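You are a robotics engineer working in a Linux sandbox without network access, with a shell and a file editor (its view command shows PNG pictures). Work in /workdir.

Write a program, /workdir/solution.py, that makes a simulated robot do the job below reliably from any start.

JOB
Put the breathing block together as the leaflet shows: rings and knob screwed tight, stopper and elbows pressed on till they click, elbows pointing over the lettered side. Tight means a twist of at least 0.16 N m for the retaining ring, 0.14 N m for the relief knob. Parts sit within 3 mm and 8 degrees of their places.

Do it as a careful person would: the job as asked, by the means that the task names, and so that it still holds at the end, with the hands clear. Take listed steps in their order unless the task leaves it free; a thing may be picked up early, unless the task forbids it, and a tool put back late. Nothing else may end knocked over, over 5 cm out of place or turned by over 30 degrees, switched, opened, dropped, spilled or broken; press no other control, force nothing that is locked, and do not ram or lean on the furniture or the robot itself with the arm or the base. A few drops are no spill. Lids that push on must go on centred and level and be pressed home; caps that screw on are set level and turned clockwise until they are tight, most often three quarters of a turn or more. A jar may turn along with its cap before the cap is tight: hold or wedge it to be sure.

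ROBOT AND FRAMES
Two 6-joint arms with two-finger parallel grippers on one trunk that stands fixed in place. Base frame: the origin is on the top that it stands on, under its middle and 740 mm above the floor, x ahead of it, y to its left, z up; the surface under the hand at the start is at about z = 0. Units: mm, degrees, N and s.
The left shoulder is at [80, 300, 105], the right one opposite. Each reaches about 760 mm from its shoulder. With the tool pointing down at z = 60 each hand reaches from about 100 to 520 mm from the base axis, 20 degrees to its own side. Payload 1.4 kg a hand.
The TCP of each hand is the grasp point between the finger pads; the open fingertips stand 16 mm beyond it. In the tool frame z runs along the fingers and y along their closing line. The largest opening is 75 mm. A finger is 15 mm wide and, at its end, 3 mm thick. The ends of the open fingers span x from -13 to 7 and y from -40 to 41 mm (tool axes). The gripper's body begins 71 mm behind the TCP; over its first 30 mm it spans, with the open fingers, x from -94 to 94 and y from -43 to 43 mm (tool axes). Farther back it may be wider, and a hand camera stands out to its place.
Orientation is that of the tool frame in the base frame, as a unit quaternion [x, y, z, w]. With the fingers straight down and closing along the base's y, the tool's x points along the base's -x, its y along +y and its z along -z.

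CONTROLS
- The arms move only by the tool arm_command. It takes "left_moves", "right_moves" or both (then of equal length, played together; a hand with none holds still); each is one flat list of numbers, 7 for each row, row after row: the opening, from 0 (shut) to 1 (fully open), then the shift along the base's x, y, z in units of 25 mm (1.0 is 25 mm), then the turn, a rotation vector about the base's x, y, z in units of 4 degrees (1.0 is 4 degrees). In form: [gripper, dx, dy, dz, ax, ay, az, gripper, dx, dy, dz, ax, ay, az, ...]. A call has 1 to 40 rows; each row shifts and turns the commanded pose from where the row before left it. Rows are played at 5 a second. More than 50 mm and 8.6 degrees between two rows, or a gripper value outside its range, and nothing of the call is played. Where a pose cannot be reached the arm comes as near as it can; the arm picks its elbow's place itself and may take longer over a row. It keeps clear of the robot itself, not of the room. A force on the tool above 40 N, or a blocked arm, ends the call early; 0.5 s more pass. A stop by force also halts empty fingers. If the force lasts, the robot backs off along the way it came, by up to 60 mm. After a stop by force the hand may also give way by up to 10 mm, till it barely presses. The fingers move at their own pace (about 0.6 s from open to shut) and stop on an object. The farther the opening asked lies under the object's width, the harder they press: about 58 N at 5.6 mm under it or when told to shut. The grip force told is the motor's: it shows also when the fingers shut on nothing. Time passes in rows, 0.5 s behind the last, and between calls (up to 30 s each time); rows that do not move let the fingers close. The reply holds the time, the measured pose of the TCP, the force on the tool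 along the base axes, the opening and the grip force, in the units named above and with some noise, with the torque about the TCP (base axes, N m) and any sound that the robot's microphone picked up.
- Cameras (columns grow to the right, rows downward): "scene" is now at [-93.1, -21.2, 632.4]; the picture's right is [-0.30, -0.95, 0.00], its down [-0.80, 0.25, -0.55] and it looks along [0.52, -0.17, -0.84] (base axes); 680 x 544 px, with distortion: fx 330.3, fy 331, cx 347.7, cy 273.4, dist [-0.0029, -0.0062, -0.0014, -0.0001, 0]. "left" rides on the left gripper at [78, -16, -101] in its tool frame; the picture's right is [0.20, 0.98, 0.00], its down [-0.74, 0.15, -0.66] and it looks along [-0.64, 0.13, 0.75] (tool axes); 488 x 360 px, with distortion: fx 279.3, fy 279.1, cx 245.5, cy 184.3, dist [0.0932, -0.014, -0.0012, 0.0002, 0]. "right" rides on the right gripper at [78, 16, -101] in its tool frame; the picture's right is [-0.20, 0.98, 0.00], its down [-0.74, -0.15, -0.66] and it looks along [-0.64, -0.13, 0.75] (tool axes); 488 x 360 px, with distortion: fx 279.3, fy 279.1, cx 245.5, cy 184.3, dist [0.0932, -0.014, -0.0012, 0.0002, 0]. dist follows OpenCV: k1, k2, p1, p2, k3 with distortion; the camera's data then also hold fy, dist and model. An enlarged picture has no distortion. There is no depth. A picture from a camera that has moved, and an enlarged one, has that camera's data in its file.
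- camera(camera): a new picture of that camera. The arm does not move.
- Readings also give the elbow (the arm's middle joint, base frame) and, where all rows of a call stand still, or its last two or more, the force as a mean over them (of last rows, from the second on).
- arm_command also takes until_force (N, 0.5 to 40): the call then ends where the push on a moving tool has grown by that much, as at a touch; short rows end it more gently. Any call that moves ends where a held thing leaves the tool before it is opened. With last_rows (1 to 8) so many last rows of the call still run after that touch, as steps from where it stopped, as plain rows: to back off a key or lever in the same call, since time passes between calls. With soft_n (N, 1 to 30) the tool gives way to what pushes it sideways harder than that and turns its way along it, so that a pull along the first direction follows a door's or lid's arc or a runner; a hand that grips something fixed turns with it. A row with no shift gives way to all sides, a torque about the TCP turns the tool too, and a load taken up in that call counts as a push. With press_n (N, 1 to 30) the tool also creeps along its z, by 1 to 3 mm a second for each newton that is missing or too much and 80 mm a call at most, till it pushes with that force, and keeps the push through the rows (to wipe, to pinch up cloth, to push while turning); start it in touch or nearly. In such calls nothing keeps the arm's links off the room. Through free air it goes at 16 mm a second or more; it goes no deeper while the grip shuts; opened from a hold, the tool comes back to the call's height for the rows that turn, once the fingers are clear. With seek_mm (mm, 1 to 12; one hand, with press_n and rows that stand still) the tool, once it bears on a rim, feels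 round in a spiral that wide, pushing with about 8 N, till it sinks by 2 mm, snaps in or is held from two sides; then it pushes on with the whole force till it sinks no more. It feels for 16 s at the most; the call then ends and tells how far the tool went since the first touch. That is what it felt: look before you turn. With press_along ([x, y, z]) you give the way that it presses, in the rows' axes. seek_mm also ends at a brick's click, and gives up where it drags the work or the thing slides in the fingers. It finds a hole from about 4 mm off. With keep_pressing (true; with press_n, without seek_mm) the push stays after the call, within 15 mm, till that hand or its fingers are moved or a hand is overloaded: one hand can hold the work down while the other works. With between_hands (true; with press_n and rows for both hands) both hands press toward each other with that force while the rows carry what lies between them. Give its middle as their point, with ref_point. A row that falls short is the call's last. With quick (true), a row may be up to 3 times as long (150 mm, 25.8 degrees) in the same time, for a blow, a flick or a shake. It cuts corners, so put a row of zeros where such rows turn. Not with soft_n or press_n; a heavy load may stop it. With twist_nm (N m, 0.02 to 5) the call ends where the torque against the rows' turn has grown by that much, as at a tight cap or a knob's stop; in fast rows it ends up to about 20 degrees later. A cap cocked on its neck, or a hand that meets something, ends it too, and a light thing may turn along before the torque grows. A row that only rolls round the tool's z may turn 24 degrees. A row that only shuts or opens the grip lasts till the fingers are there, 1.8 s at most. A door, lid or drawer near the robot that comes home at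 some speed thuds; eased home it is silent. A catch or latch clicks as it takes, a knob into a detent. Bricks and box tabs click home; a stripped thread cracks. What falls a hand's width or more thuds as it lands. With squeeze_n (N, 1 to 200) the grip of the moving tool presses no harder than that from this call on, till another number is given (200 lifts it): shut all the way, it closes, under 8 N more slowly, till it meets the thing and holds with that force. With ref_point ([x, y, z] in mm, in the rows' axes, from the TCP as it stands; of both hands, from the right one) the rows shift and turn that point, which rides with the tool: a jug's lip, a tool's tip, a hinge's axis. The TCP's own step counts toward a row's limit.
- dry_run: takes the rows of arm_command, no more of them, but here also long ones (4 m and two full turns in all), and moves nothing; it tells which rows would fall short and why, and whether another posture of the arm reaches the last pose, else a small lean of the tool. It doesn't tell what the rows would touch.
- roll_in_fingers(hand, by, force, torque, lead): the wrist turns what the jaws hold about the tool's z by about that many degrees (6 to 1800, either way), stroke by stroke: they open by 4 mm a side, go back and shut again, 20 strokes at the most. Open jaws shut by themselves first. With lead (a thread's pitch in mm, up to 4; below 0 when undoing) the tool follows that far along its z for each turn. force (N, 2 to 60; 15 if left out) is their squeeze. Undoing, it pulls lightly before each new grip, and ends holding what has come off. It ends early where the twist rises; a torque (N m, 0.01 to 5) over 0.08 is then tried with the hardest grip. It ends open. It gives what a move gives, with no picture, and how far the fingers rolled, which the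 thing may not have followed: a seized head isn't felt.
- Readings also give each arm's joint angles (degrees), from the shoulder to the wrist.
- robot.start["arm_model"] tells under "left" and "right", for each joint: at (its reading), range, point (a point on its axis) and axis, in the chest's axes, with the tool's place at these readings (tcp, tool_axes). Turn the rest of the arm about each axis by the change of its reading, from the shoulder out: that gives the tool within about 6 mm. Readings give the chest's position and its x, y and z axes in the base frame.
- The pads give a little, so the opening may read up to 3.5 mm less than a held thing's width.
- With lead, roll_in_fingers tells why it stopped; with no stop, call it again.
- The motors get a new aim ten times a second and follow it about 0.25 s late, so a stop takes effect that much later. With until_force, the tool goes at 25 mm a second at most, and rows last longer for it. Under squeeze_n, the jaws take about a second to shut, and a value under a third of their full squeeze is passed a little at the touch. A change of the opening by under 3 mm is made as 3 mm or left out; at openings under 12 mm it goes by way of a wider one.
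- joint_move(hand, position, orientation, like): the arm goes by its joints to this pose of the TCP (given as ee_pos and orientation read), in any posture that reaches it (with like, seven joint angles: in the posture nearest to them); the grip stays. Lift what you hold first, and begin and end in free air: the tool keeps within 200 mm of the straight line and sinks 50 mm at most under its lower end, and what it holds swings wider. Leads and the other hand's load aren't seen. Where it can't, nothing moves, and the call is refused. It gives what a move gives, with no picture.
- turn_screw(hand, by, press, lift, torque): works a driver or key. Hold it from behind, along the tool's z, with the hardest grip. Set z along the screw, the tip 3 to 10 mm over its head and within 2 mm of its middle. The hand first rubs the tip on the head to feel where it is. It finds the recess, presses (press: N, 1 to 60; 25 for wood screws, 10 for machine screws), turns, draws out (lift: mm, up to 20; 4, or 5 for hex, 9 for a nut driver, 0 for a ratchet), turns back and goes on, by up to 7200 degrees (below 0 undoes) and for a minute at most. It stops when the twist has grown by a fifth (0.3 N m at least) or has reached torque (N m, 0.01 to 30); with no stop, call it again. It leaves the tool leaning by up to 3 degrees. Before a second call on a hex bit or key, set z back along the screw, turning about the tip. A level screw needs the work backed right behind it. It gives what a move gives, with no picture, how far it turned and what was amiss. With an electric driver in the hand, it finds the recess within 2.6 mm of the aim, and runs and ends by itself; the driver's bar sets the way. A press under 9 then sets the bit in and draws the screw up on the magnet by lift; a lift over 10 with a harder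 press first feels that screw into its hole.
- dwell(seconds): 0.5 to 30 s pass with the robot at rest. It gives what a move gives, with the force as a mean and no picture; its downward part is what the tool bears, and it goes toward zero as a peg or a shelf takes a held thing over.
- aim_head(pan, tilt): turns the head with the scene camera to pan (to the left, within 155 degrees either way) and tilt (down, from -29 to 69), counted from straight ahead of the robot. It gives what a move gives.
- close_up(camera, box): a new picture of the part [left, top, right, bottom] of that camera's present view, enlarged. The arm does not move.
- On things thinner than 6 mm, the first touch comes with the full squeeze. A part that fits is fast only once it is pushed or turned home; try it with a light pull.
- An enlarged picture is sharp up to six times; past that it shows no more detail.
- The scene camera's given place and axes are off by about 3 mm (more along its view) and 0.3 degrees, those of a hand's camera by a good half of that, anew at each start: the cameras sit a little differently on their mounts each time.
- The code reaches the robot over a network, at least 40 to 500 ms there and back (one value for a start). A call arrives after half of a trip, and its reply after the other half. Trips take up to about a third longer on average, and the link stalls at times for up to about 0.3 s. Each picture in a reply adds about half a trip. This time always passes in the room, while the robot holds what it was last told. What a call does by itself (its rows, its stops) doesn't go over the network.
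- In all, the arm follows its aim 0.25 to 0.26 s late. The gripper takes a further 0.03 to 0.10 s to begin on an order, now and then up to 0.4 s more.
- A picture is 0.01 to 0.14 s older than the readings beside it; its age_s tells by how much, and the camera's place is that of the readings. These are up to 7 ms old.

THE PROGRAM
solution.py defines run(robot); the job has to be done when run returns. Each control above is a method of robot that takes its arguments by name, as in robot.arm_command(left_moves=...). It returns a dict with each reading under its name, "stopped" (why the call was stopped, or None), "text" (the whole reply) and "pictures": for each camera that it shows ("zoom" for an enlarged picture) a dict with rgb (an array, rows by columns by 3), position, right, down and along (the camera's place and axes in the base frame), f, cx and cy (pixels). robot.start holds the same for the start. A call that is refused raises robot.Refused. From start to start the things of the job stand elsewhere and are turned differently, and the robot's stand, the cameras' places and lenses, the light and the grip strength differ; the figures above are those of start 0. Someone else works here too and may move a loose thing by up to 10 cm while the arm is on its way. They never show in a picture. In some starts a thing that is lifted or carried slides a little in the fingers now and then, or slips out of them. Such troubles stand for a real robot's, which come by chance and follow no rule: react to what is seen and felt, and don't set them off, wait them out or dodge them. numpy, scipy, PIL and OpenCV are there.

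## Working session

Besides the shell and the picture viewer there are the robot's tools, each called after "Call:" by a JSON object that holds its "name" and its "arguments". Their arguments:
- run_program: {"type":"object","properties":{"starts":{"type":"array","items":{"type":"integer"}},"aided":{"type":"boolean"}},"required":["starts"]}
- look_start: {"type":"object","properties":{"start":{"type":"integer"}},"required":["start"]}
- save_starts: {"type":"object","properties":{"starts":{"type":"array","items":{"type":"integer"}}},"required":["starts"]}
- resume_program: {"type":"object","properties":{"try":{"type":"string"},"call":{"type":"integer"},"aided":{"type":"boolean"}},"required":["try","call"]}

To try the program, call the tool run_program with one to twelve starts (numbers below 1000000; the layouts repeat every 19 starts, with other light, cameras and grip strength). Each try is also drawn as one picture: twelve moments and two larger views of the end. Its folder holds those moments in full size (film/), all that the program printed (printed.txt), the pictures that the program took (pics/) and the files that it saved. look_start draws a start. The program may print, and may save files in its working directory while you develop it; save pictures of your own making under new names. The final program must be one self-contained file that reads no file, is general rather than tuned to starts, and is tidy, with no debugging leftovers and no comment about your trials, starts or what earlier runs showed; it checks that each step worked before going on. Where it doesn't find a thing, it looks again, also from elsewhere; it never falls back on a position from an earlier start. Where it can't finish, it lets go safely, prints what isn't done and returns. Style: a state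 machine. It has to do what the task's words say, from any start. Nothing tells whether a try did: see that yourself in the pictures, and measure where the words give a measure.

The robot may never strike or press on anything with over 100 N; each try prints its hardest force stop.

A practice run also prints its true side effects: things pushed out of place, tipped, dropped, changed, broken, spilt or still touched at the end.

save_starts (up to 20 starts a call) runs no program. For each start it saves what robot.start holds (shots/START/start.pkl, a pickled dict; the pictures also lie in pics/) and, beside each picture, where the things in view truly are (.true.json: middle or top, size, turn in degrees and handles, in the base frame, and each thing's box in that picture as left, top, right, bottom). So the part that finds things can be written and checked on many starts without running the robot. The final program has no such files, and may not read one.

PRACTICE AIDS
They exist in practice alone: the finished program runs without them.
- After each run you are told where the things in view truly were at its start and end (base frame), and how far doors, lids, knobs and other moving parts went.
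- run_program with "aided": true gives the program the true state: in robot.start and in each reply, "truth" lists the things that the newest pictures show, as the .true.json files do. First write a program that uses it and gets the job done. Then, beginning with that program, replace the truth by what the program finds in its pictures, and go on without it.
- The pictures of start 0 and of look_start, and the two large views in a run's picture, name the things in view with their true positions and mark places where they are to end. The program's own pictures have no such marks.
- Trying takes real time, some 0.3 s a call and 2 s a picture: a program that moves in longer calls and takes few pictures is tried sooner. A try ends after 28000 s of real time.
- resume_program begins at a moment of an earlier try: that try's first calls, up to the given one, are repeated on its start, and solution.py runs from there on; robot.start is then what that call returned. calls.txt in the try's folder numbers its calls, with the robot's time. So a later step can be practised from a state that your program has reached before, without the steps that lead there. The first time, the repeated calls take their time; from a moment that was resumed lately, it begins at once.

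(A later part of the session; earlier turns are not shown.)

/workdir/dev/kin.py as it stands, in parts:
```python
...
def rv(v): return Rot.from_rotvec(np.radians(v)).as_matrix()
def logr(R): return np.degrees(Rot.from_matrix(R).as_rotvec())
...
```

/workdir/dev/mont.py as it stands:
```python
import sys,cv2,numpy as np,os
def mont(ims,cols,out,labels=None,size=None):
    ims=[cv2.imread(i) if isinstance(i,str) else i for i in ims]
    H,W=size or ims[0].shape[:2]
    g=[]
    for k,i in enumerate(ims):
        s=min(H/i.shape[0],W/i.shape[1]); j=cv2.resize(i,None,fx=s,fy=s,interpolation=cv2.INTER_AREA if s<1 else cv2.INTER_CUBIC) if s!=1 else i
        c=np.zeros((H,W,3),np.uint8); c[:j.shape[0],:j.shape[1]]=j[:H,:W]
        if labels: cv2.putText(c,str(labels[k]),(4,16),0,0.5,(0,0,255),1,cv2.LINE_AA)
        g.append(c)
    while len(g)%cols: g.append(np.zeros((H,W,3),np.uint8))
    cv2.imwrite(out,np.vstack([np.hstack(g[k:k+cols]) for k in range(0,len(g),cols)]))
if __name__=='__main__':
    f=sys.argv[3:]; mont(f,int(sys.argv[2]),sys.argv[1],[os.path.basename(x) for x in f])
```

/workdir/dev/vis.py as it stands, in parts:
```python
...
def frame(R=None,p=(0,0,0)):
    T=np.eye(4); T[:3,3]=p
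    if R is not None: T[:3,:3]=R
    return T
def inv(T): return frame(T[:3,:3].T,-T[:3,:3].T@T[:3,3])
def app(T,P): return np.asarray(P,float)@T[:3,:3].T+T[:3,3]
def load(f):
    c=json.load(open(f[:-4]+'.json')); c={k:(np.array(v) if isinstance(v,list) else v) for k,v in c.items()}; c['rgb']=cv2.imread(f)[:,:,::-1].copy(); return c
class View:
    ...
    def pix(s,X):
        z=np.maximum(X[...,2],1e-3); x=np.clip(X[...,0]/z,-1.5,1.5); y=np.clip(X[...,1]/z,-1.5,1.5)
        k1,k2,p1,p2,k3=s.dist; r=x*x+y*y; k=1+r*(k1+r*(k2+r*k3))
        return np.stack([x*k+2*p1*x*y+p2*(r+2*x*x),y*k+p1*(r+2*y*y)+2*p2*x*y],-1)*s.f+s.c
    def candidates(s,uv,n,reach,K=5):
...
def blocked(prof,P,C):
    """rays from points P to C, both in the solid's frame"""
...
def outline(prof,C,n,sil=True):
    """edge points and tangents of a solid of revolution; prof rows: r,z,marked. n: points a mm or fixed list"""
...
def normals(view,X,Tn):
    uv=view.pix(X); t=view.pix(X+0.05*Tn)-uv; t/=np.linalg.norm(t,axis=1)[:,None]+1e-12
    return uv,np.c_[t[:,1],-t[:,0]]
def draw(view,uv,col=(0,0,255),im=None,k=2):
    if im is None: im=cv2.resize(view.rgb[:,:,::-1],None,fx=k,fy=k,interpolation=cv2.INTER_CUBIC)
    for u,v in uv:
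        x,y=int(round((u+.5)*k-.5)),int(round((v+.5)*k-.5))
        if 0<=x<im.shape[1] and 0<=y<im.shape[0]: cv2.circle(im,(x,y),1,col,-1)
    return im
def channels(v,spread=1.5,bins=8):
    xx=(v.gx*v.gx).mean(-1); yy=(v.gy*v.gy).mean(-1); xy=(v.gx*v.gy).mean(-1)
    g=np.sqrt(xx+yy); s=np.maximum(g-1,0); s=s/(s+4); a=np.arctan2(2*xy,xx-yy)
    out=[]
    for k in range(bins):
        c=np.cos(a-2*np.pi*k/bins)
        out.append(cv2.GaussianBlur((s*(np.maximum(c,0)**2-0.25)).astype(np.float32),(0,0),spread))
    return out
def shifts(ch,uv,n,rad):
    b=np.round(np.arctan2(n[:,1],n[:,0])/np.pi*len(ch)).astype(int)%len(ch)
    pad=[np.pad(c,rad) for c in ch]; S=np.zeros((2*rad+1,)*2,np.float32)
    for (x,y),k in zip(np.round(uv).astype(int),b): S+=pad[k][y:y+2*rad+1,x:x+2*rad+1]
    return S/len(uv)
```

View /workdir/tmp/m.png

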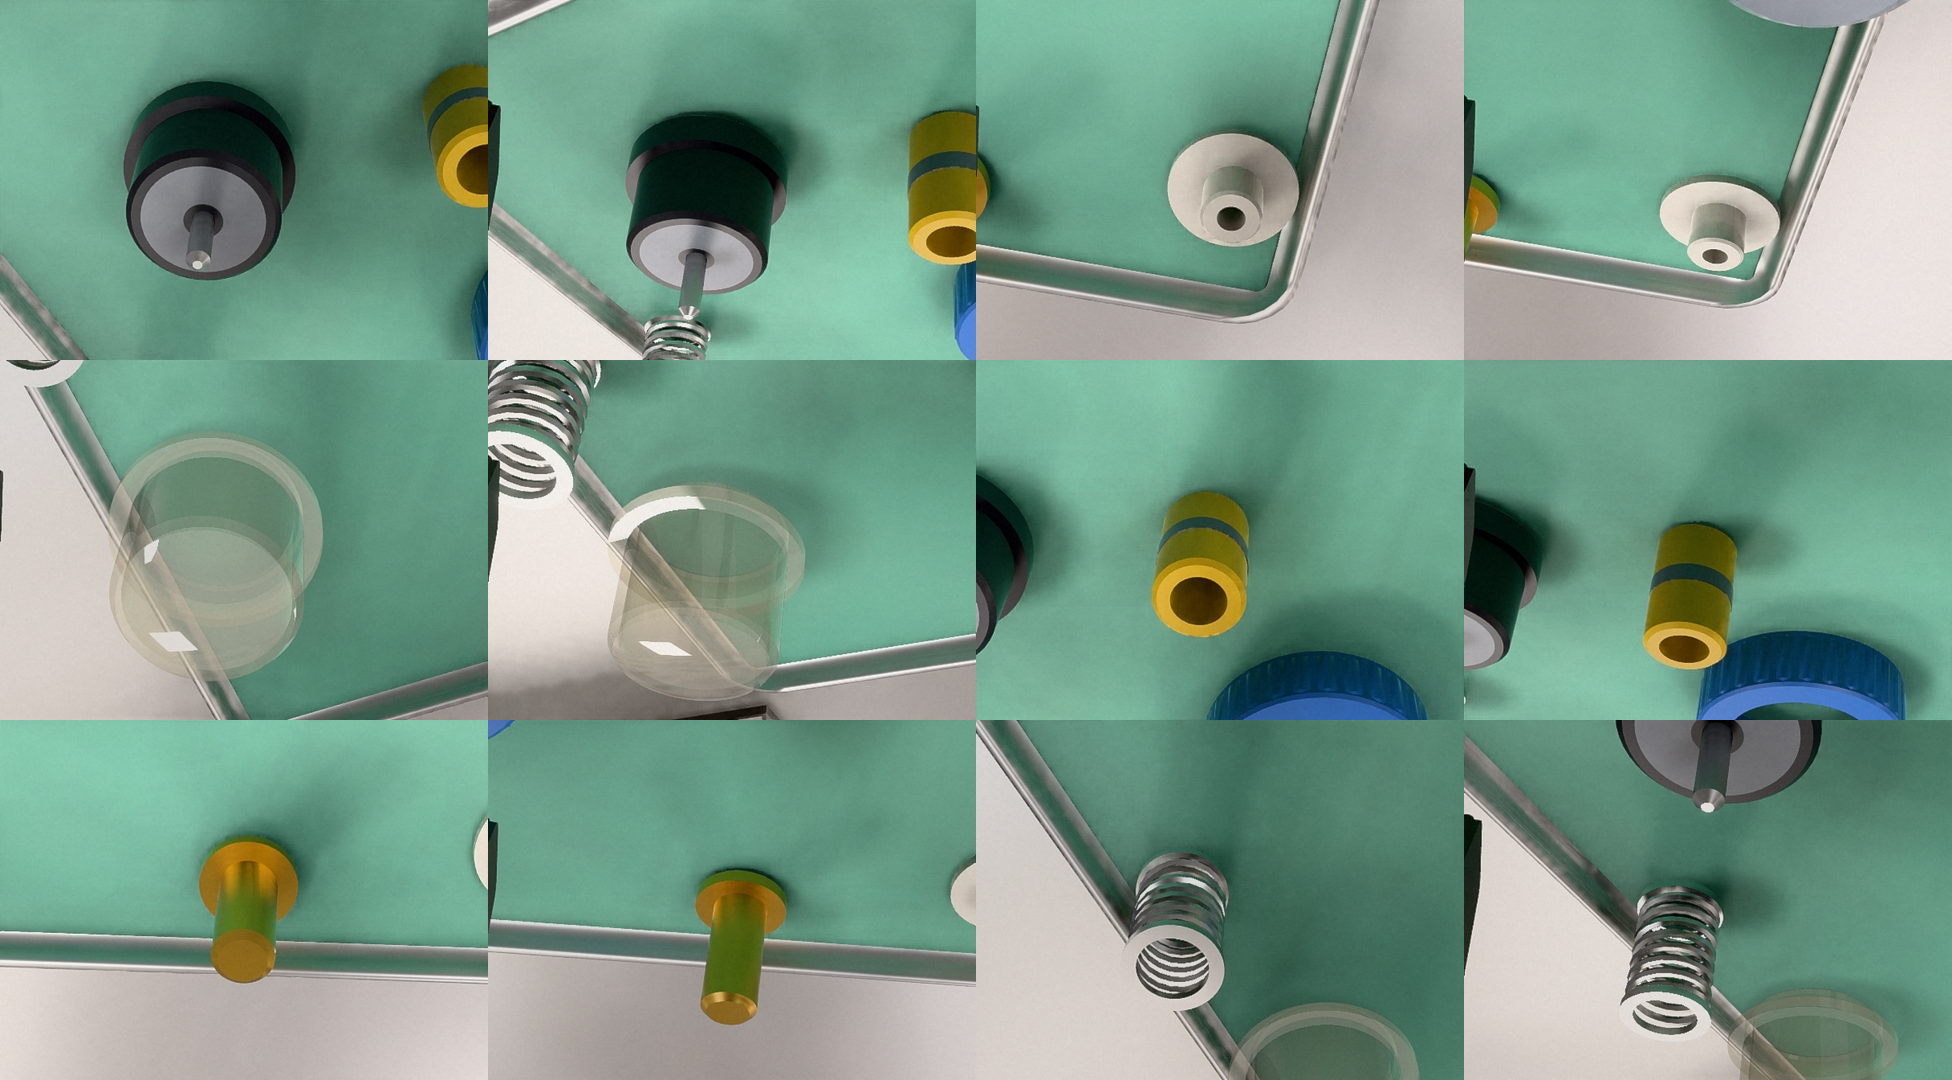

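View /workdir/tmp/m2.png

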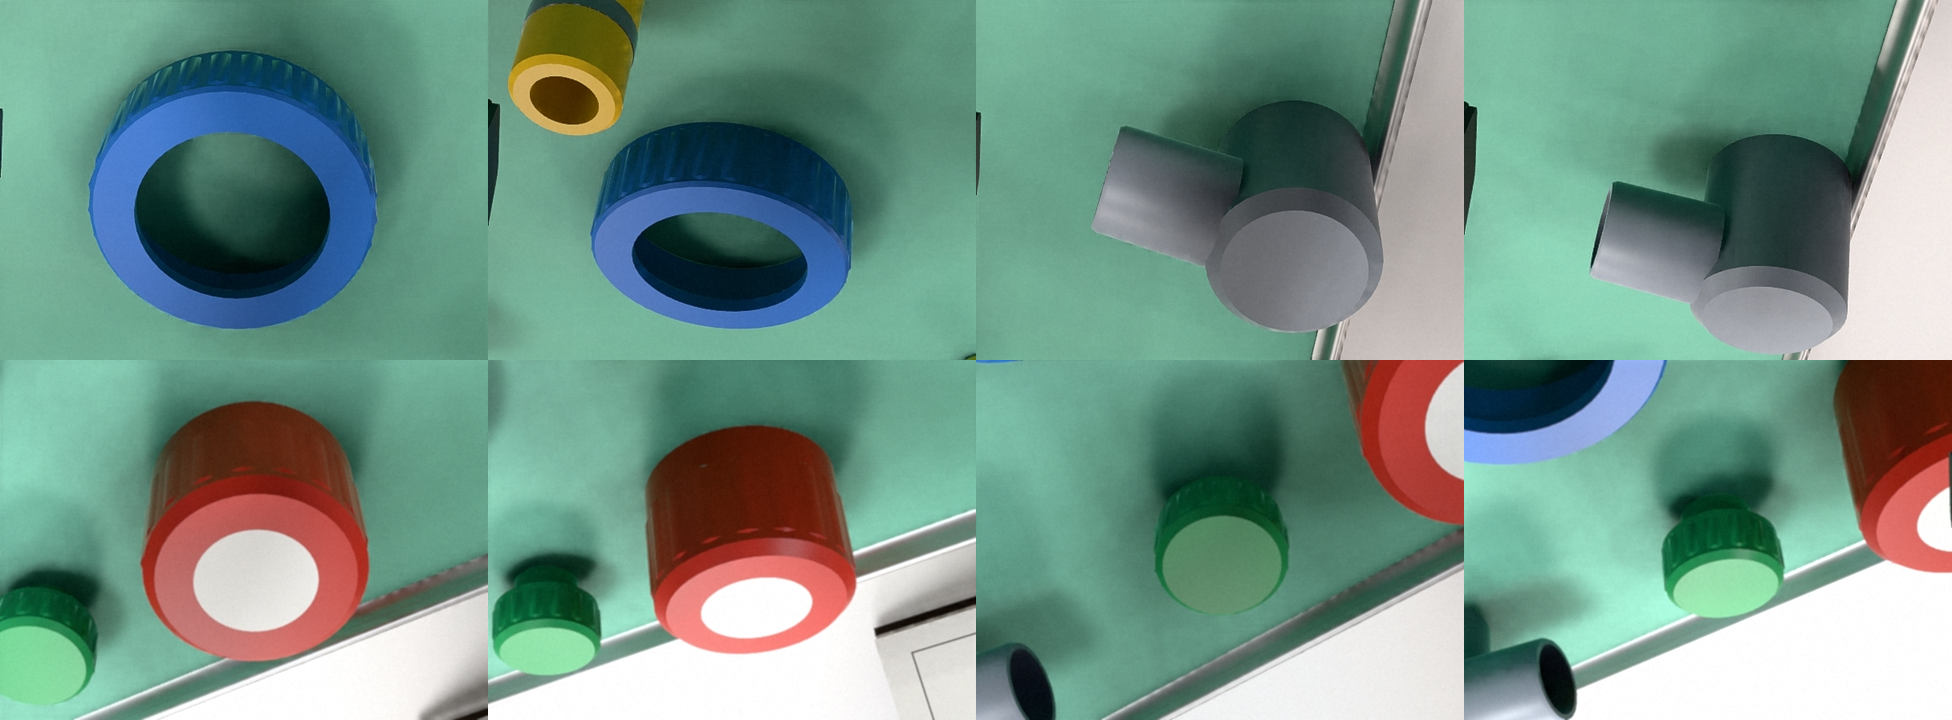

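```bash
cd /workdir; cat > tmp/prof.py <<'EOF'
import sys; sys.path.insert(0,'dev')
from ex import *
from vis import *
from mont import mont
L=pickle.load(open('runs/006_start2/log.pkl','rb')); V=L['views']
def seat(a=18.5,h1=7,b=16,c=1.2,H=25,g=13,gi=4,p=2.2,t=2,tr=.8,T=41): return [[a,0,1],[a,h1,1],[b,h1,1],[b,H-c,1],[b-c,H,1],[g,H,1],[gi,H,1],[p,H,1],[p,T-t,1],[tr,T,1],[0,T,0]]
def disc(a=13.5,h1=2,b=5.8,T=12,i=2.7,c=.3): return [[a,0,1],[a,h1,1],[b,h1,1],[b,T,1],[i,T,1],[i,0,0]]
def dome(a=22.5,h1=3,b=18,c=3,cz=3,T=37,i=16): return [[a,0,1],[a,h1,1],[b,h1,1],[b,T-cz,1],[b-c,T,1],[0,T,0]]
def sensor(a=9,c=1.2,z1=11,z2=17,T=28,i=5.5): return [[a-c,0,0],[a,c,1],[a,z1,1],[a,z2,1],[a,T-c,1],[a-c,T,1],[i,T,1],[i,0,0]]
def poppet(a=10.5,h1=3,b=5.8,c=1.2,T=32): return [[a,0,1],[a,h1,1],[b,h1,1],[b,T-c,1],[b-c,T,1],[0,T,0]]
def spring(a=10,i=7,T=30,t=2): return [[a,0,1],[a,T-t,1],[a,T,1],[i,T,1],[i,T-t,1],[i,0,0]]
def ring(a=27.6,c=1,T=16,i=18.5,t=3,w=23.7): return [[a,0,1],[a,T-c,1],[a-c,T,1],[i,T,1],[i,T-t,1],[w,T-t,0],[w,0,1]]
def elbow(a=17,c=3,cz=3,T=38): return [[a,0,1],[a,T-cz,1],[a-c,T,1],[0,T,0]]
def knob(a=21.6,c=2,cz=2,T=32,w=11): return [[a,0,1],[a,T-cz,1],[a-c,T,1],[w,T,1],[0,T,0]]
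def stopper(p=8.2,h1=10,a=12.6,c=1.2,T=21): return [[p,0,1],[p,h1,0],[a,h1,1],[a,T-c,1],[a-c,T,1],[0,T,0]]
import inspect
jobs=[(seat,(0,1),dict(a=18.5,T=41)),(disc,(2,3),dict(a=13.5,T=12)),(dome,(4,5),dict(a=22.5,T=37)),(sensor,(6,7),dict(a=9,T=28)),(poppet,(8,9),dict(a=10.5,T=32)),(spring,(10,11),dict(a=10,T=30)),(ring,(12,13),dict(a=27.6,T=16)),(elbow,(14,15),dict(a=17,T=38)),(knob,(16,17),dict(a=21.6,T=32)),(stopper,(18,19),dict(a=12.6,T=21))]
ims=[]
for fn,idx,anchor in jobs:
    if len(sys.argv)>1 and fn.__name__ not in sys.argv: continue
    sg=inspect.signature(fn).parameters; names=list(sg); g=np.array([sg[k].default for k in names],float); g0=g.copy()
    vs=[];Ms=[]
    for i in idx:
        t=V[i][0]; v=View(V[i][4],1.0); pr=np.array(fn(*g),float); best=None
        ch=channels(v,2.5)
        for dz in range(-20,21,4):
            M=inv(v.T)@frame(None,[*t['centre'][:2],8]); M[:3,3]*=1+dz/M[2,3]
            C=inv(M)[:3,3]; P,T,I=outline(pr,C,1.); k=~blocked(pr,P,C); uv,n=normals(v,app(M,P[k]),T[k]@M[:3,:3].T)
            ok=(uv>0).all(1)&(uv<[v.w-1,v.h-1]).all(1); S=shifts(ch,uv[ok],n[ok],70); y,x=np.unravel_index(S.argmax(),S.shape)
            if best is None or S.max()>best[0]:
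                M[:2,3]+=(np.array([x,y])-70)*M[2,3]/v.f; best=(S.max(),M)
        vs.append(v);Ms.append(best[1])
    M0=[m.copy() for m in Ms]
    for it,(rch,sig) in enumerate([(12,5)]*3+[(8,3)]*4+[(5,1.5)]*4+[(3,.8)]*4):
        N=len(g)+6*len(vs); A=np.zeros((N,N)); b=np.zeros(N); out=[]
        for j,(v,M) in enumerate(zip(vs,Ms)):
            C=inv(M)[:3,3]; pr=np.array(fn(*g),float); nn=[60]*len(pr)
            P,T,I=outline(pr,C,nn); k=~blocked(pr,P,C) if fn is not dome else np.ones(len(P),bool); X=app(M,P[k]); uv,n=normals(v,X,T[k]@M[:3,:3].T)
            J=np.zeros((len(X),N)); c=X.mean(0)
            for a in range(len(g)):
                g2=g.copy(); g2[a]+=.01; P2=outline(np.array(fn(*g2),float),C,nn)[0]
                if len(P2)==len(P): J[:,a]=((v.pix(app(M,P2[k]))-uv)*n).sum(1)/.01
            J[:,len(g)+6*j:len(g)+6*j+6]=np.stack([((v.pix(X+e*.01)-uv)*n).sum(1)/.01 for e in np.eye(3)]+[((v.pix(X+np.cross(e,X-c)*np.radians(.01))-uv)*n).sum(1)/.01 for e in np.eye(3)],1)
            d,w=v.candidates(uv,n,rch,4); kk=w*np.exp(-d**2/(2*sig**2)); jj=kk.argmax(1); r=np.arange(len(jj)); e,kk=d[r,jj],kk[r,jj]
            A+=J.T@(J*kk[:,None]); b+=J.T@(kk*e); out.append((c,uv,kk))
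            o=len(g)+6*j+3; A[o:o+3,o:o+3]+=np.eye(3)*.3; b[o:o+3]+=.3*logr(M0[j][:3,:3]@M[:3,:3].T)
        for a,nm in enumerate(names):
            w=300 if nm in anchor else 3
            A[a,a]+=w; b[a]+=w*((anchor[nm]-g[a]) if nm in anchor else 0)
        x=np.linalg.solve(A+np.eye(N)*.01,b); g+=x[:len(g)]
        for j in range(len(vs)):
            y=x[len(g)+6*j:][:6]; R=rv(y[3:]); c=out[j][0]; Ms[j]=frame(R,c-R@c+y[:3])@Ms[j]
    print(fn.__name__,dict(zip(names,np.round(g,2).tolist())),[round(o[2].mean(),2) for o in out])
    for v,M,o,i in zip(vs,Ms,out,idx):
        W=v.T@M; print('    ',W[:3,3]-[*V[i][0]['centre'][:2],8],W[:3,2]*57.3)
        im=draw(v,o[1],k=2); c=o[1].mean(0)*2; x0=int(np.clip(c[0]-320,0,976-640)); y0=int(np.clip(c[1]-320,0,720-640)); ims.append(im[y0:y0+640,x0:x0+640])
mont(ims[:12],4,'tmp/m.png',size=(480,480))
if ims[12:]: mont(ims[12:],4,'tmp/m2.png',size=(480,480))
EOF
python3 tmp/prof.py
```

```text
seat {'a': 18.43, 'h1': 6.1, 'b': 15.46, 'c': 0.21, 'H': 24.26, 'g': 12.81, 'gi': 4.05, 'p': 2.35, 't': 0.61, 'tr': 1.16, 'T': 41.03} [np.float32(0.44), np.float32(0.47)]
     [ 1.46 -8.8   6.03] [-1.8  -0.39 57.27]
     [ 2.47 -7.77 15.71] [-1.41  0.23 57.28]
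disc {'a': 13.5, 'h1': 1.89, 'b': 5.79, 'T': 12.0, 'i': 2.79, 'c': 0.3} [np.float32(0.56), np.float32(0.68)]
     [2.22 3.47 4.44] [-2.93 -2.27 57.18]
     [ 2.46  3.92 12.57] [-2.52 -1.65 57.22]
dome {'a': 22.54, 'h1': 3.38, 'b': 18.27, 'c': 3.56, 'cz': 4.67, 'T': 36.98, 'i': 16.0} [np.float32(0.2), np.float32(0.2)]
     [ 5.56 -8.56  0.96] [-1.72 -1.15 57.26]
     [ 13.61 -11.46  10.71] [-2.46 -1.04 57.24]
sensor {'a': 9.07, 'c': 0.46, 'z1': 11.19, 'z2': 15.42, 'T': 27.98, 'i': 5.61} [np.float32(0.55), np.float32(0.6)]
     [ 4.42 -4.13  1.38] [-2.37 -0.8  57.25]
     [ 7.06 -4.64 11.29] [-1.9  -0.08 57.27]
poppet {'a': 10.58, 'h1': 2.99, 'b': 6.22, 'c': 1.47, 'T': 31.97} [np.float32(0.5), np.float32(0.6)]
     [4.83 1.45 1.16] [-3.86 -1.67 57.15]
     [ 9.31  2.31 10.19] [-4.45 -0.89 57.12]
spring {'a': 10.01, 'i': 7.5, 'T': 29.99, 't': 1.29} [np.float32(0.33), np.float32(0.39)]
     [ 14.69 -17.83 -20.21] [ 0.83 -1.07 57.28]
     [ 13.85 -15.51   6.62] [-0.   -0.92 57.29]
ring {'a': 27.54, 'c': 0.07, 'T': 16.1, 'i': 19.09, 't': 2.96, 'w': 25.25} [np.float32(0.5), np.float32(0.53)]
     [ 0.71 -1.59  5.63] [-1.78 -0.67 57.27]
     [ 2.58 -0.92 14.02] [-3.17  0.02 57.21]
elbow {'a': 16.99, 'c': 3.01, 'cz': 3.03, 'T': 38.0} [np.float32(0.55), np.float32(0.61)]
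     [ 4.16 16.73  4.72] [-3.08 -2.07 57.18]
     [ 4.88 17.33 13.35] [-3.43 -1.42 57.18]
knob {'a': 21.65, 'c': 2.38, 'cz': 2.61, 'T': 31.97, 'w': 11.88} [np.float32(0.7), np.float32(0.71)]
     [-2.    2.55  3.87] [-1.03  0.05 57.29]
     [-0.8   3.17  5.07] [-1.05  1.35 57.27]
stopper {'p': 7.33, 'h1': 9.41, 'a': 12.59, 'c': 1.44, 'T': 21.01} [np.float32(0.49), np.float32(0.56)]
     [-4.55  1.54  6.58] [-0.56  0.49 57.3 ]
     [-4.07  3.49  7.83] [-0.78  1.62 57.27]
```

View /workdir/tmp/m.png

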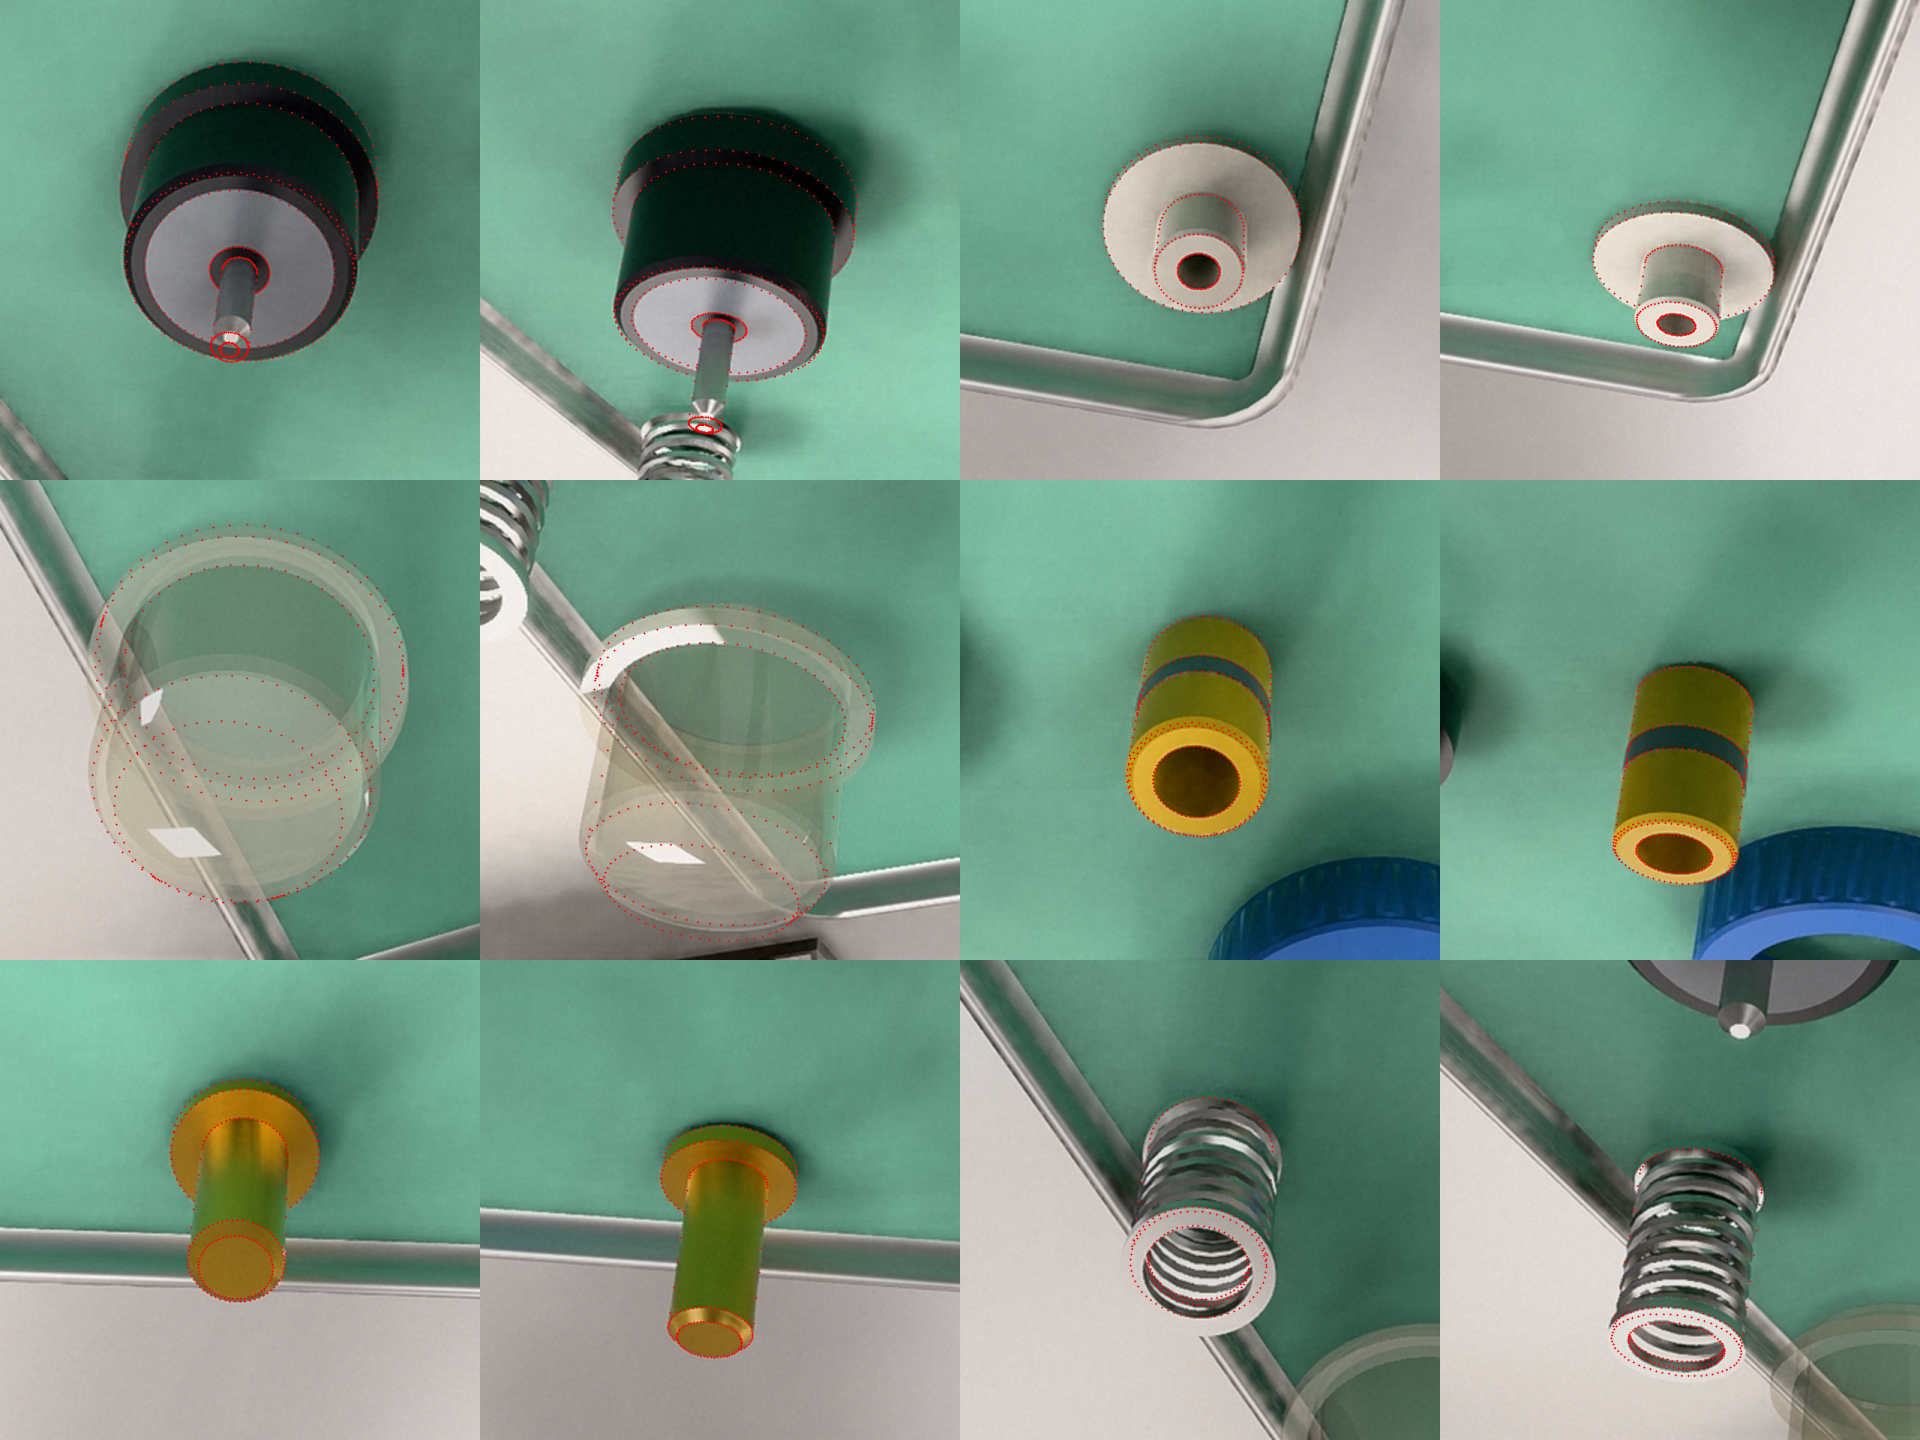

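View /workdir/tmp/m2.png

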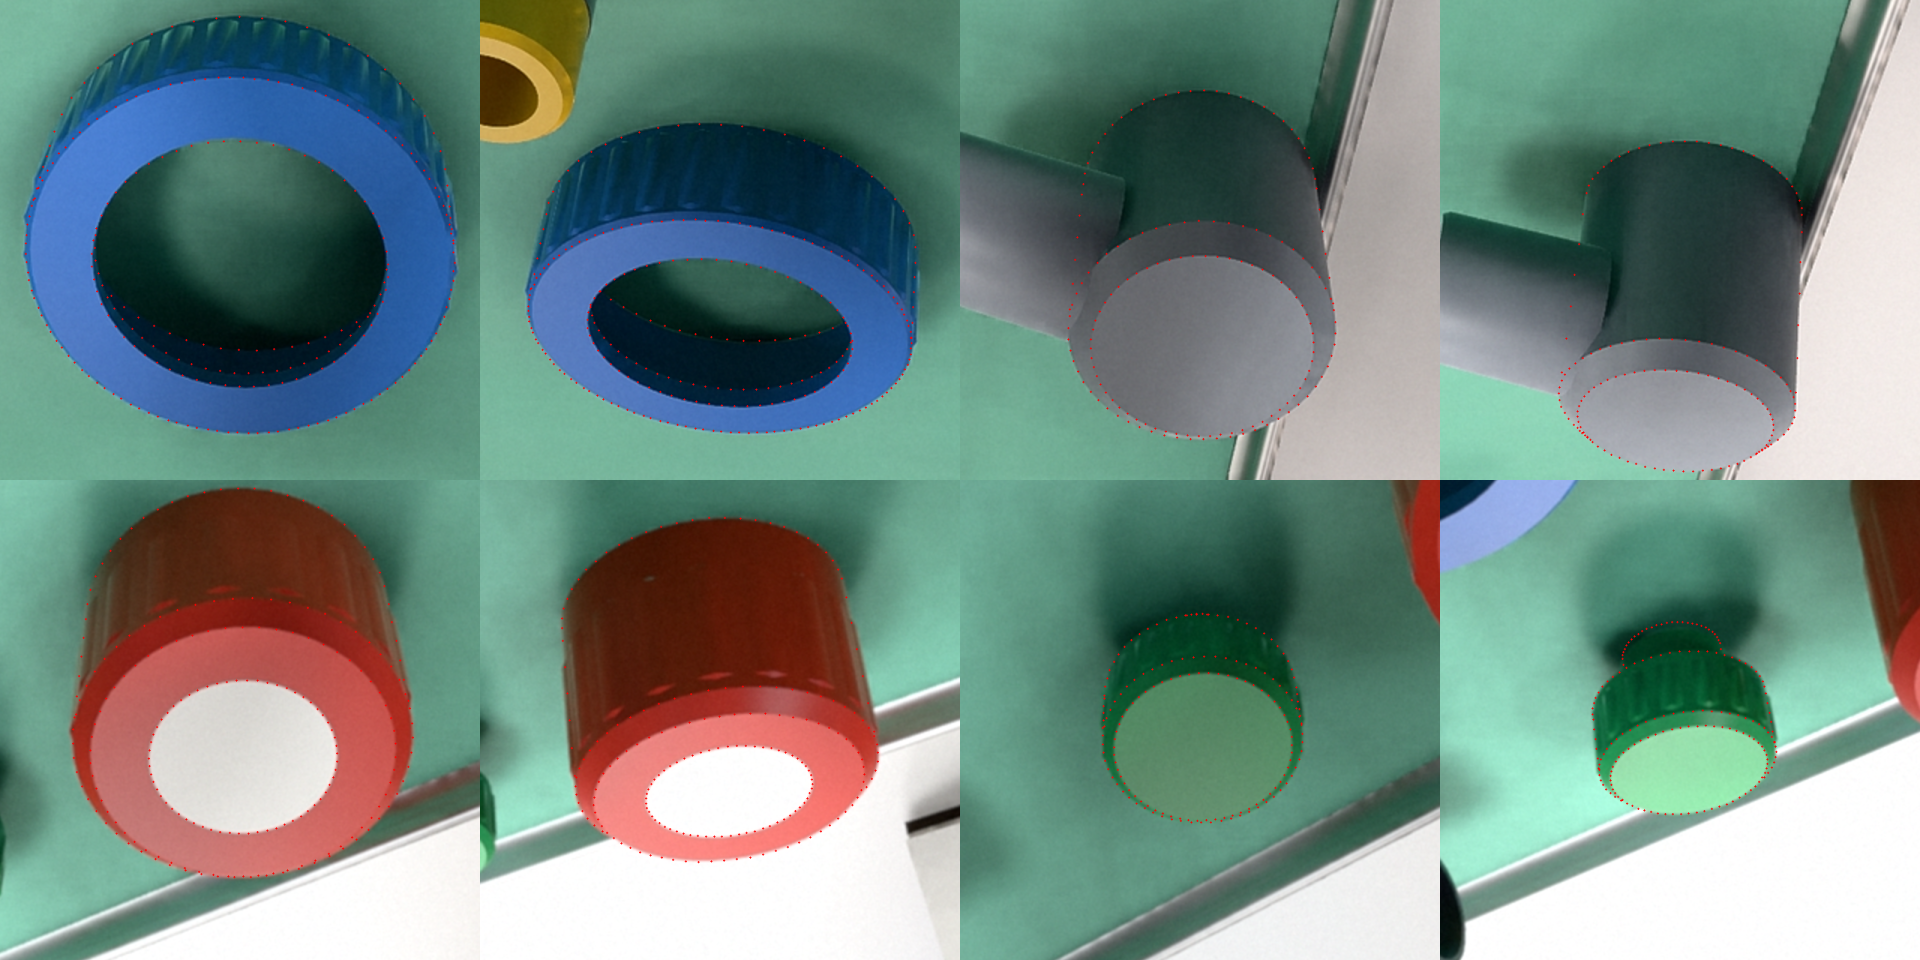

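```bash
cd /workdir; python3 - <<'EOF'
s=open('tmp/prof.py').read()
s=s.replace("def seat(a=18.5,h1=7,b=16,c=1.2,H=25,g=13,gi=4,p=2.2,t=2,tr=.8,T=41): return [[a,0,1],[a,h1,1]","def seat(a=18.5,c0=1.2,h1=8,b=15.5,c=1,H=26,g=12.8,gi=4,p=2.4,t=1.8,tr=.9,T=41): return [[a-c0,0,0],[a,c0,1],[a,h1,1]")
s=s.replace("def dome(a=22.5,h1=3,b=18,c=3,cz=3,T=37,i=16): return [[a,0,1],[a,h1,1],[b,h1,1],[b,T-cz,1],[b-c,T,1],[0,T,0]]","def dome(a=22.5,h1=3,b=18.5,c=3,cz=3,T=37,i=16.5,it=34): return [[a,0,1],[a,h1,1],[b,h1,1],[b,T-cz,1],[b-c,T,1],[0,T,0],[0,it,0],[i,it,1],[i,0,1]]")
s=s.replace("def spring(a=10,i=7,T=30,t=2): return [[a,0,1],[a,T-t,1]","def spring(a=10,i=7,T=30,t=2): return [[a,0,1],[a,t,1],[a,T-t,1]")
s=s.replace("def sensor(a=9,c=1.2,z1=11,z2=17","def sensor(a=9,c=1.2,z1=12,z2=16")
s=s.replace("for dz in range(-20,21,4):","for dz in range(-14,7,2):")
s=s.replace("[(12,5)]*3+[(8,3)]*4+[(5,1.5)]*4","[(5,1.5)]*8")
s=s.replace("v.T)@frame(None,[*t['centre'][:2],8]);","v.T)@frame(rv([1.2,-2.3,0]),[*t['centre'][:2],8]);")
s=s.replace("def ring(a=27.6,c=1","def ring(a=27.6,c=1.")
s=s.replace("mont(ims[:12],4,'tmp/m.png',size=(480,480))","mont(ims[:12],4,'tmp/m.png',size=(500,500))")
open('tmp/prof.py','w').write(s)
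EOF
python3 tmp/prof.py seat dome spring sensor ring
```

```text
seat {'a': 18.5, 'c0': -0.38, 'h1': 6.54, 'b': 15.71, 'c': 1.2, 'H': 24.82, 'g': 12.59, 'gi': 3.98, 'p': 2.28, 't': 2.66, 'tr': -0.0, 'T': 41.0} [np.float32(0.64), np.float32(0.63)]
     [ 1.85 -9.04  6.3 ] [-3.92  0.91 57.16]
     [ 4.03 -8.72 14.89] [-3.72  1.66 57.16]
dome {'a': 22.51, 'h1': 3.15, 'b': 18.74, 'c': 3.91, 'cz': 2.38, 'T': 36.99, 'i': 16.79, 'it': 34.53} [np.float32(0.15), np.float32(0.18)]
     [ 6.5  -9.86 -0.57] [-2.76 -0.2  57.23]
     [  9.76 -10.53  11.05] [-3.02 -0.6  57.22]
sensor {'a': 8.99, 'c': 0.94, 'z1': 11.54, 'z2': 15.73, 'T': 28.0, 'i': 5.39} [np.float32(0.67), np.float32(0.52)]
     [ 1.91 -3.48  5.61] [-3.61 -0.15 57.19]
     [ 3.48 -3.37 13.59] [-2.44  0.12 57.25]
spring {'a': 10.03, 'i': 6.87, 'T': 29.99, 't': 1.88} [np.float32(0.4), np.float32(0.47)]
     [  4.96 -12.05  -1.21] [-1.99  0.48 57.26]
     [ 10.25 -13.42   9.64] [ 0.22 -0.8  57.29]
ring {'a': 27.64, 'c': 0.78, 'T': 15.94, 'i': 18.88, 't': 3.04, 'w': 24.23} [np.float32(0.6), np.float32(0.66)]
     [ 0.73 -1.58  6.23] [-3.57 -0.62 57.19]
     [ 1.93 -0.78 14.7 ] [-3.95  0.19 57.16]
```

View /workdir/tmp/m.png

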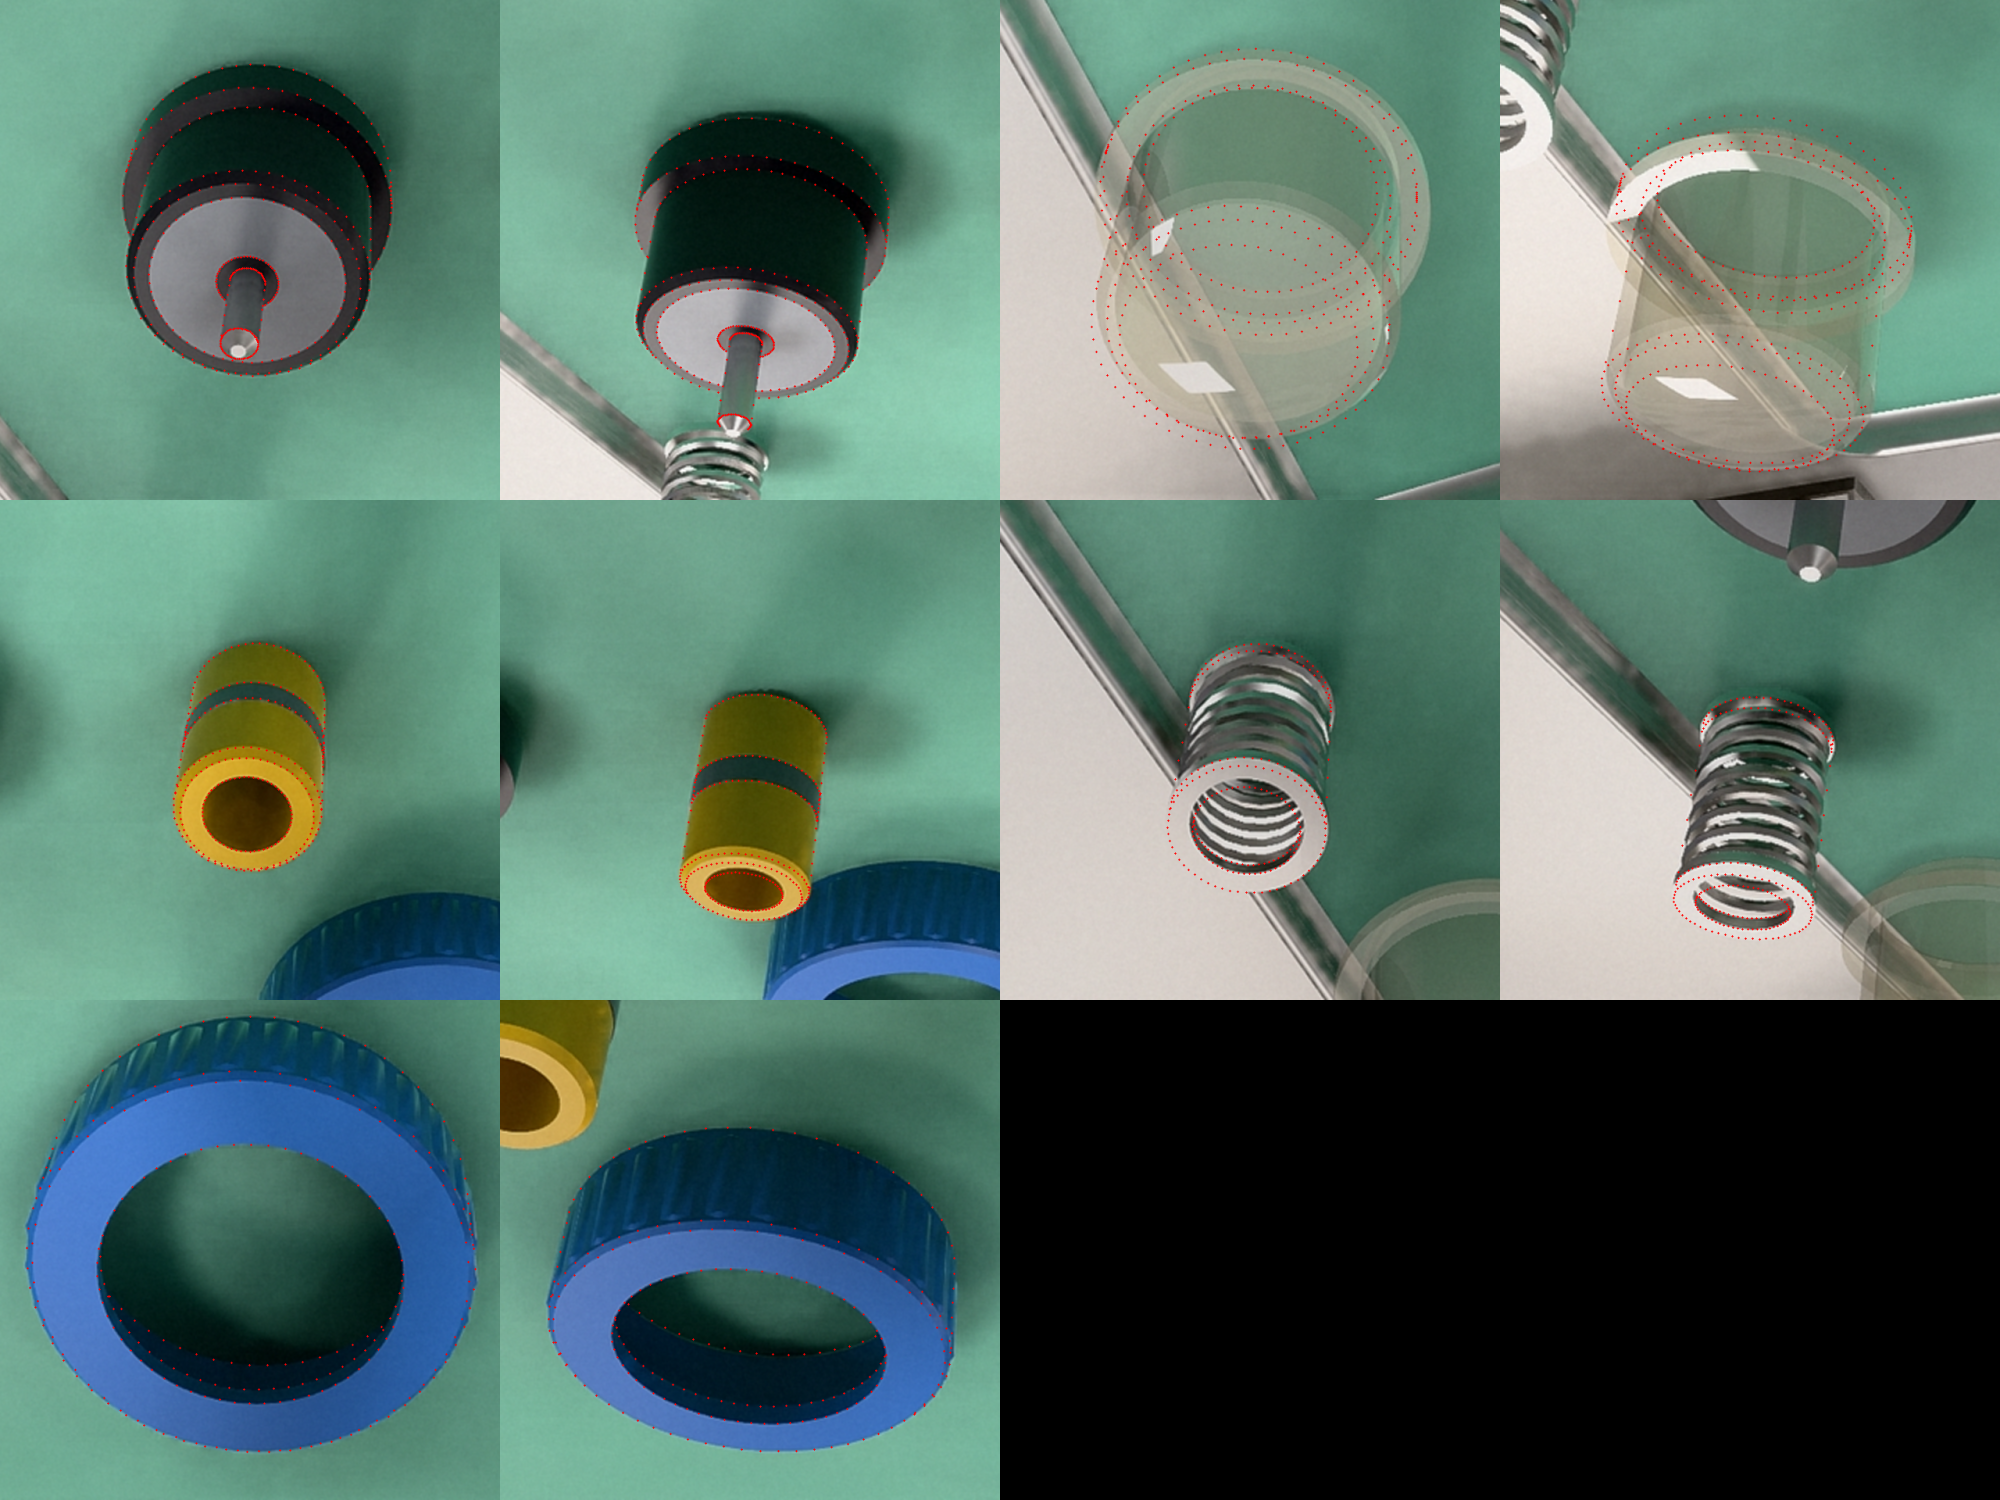

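```bash
cd /workdir; python3 - <<'EOF'
import sys; sys.path.insert(0,'dev')
from ex import *
from vis import *
from mont import mont
L=pickle.load(open('runs/006_start2/log.pkl','rb')); V=L['views']
ims=[]
for i in (4,5):
    v=View(V[i][4],0.9); g=np.sqrt((v.gx**2+v.gy**2).mean(-1))
    ims.append(cv2.resize(v.rgb[50:350,80:380,::-1],None,fx=3,fy=3,interpolation=cv2.INTER_CUBIC))
    ims.append(cv2.cvtColor(cv2.resize(np.clip(g*60,0,255).astype(np.uint8)[50:350,80:380],None,fx=3,fy=3,interpolation=cv2.INTER_CUBIC),cv2.COLOR_GRAY2BGR))
mont(ims,2,'tmp/m.png',size=(800,800))
EOF
```

```text
(no output)
```

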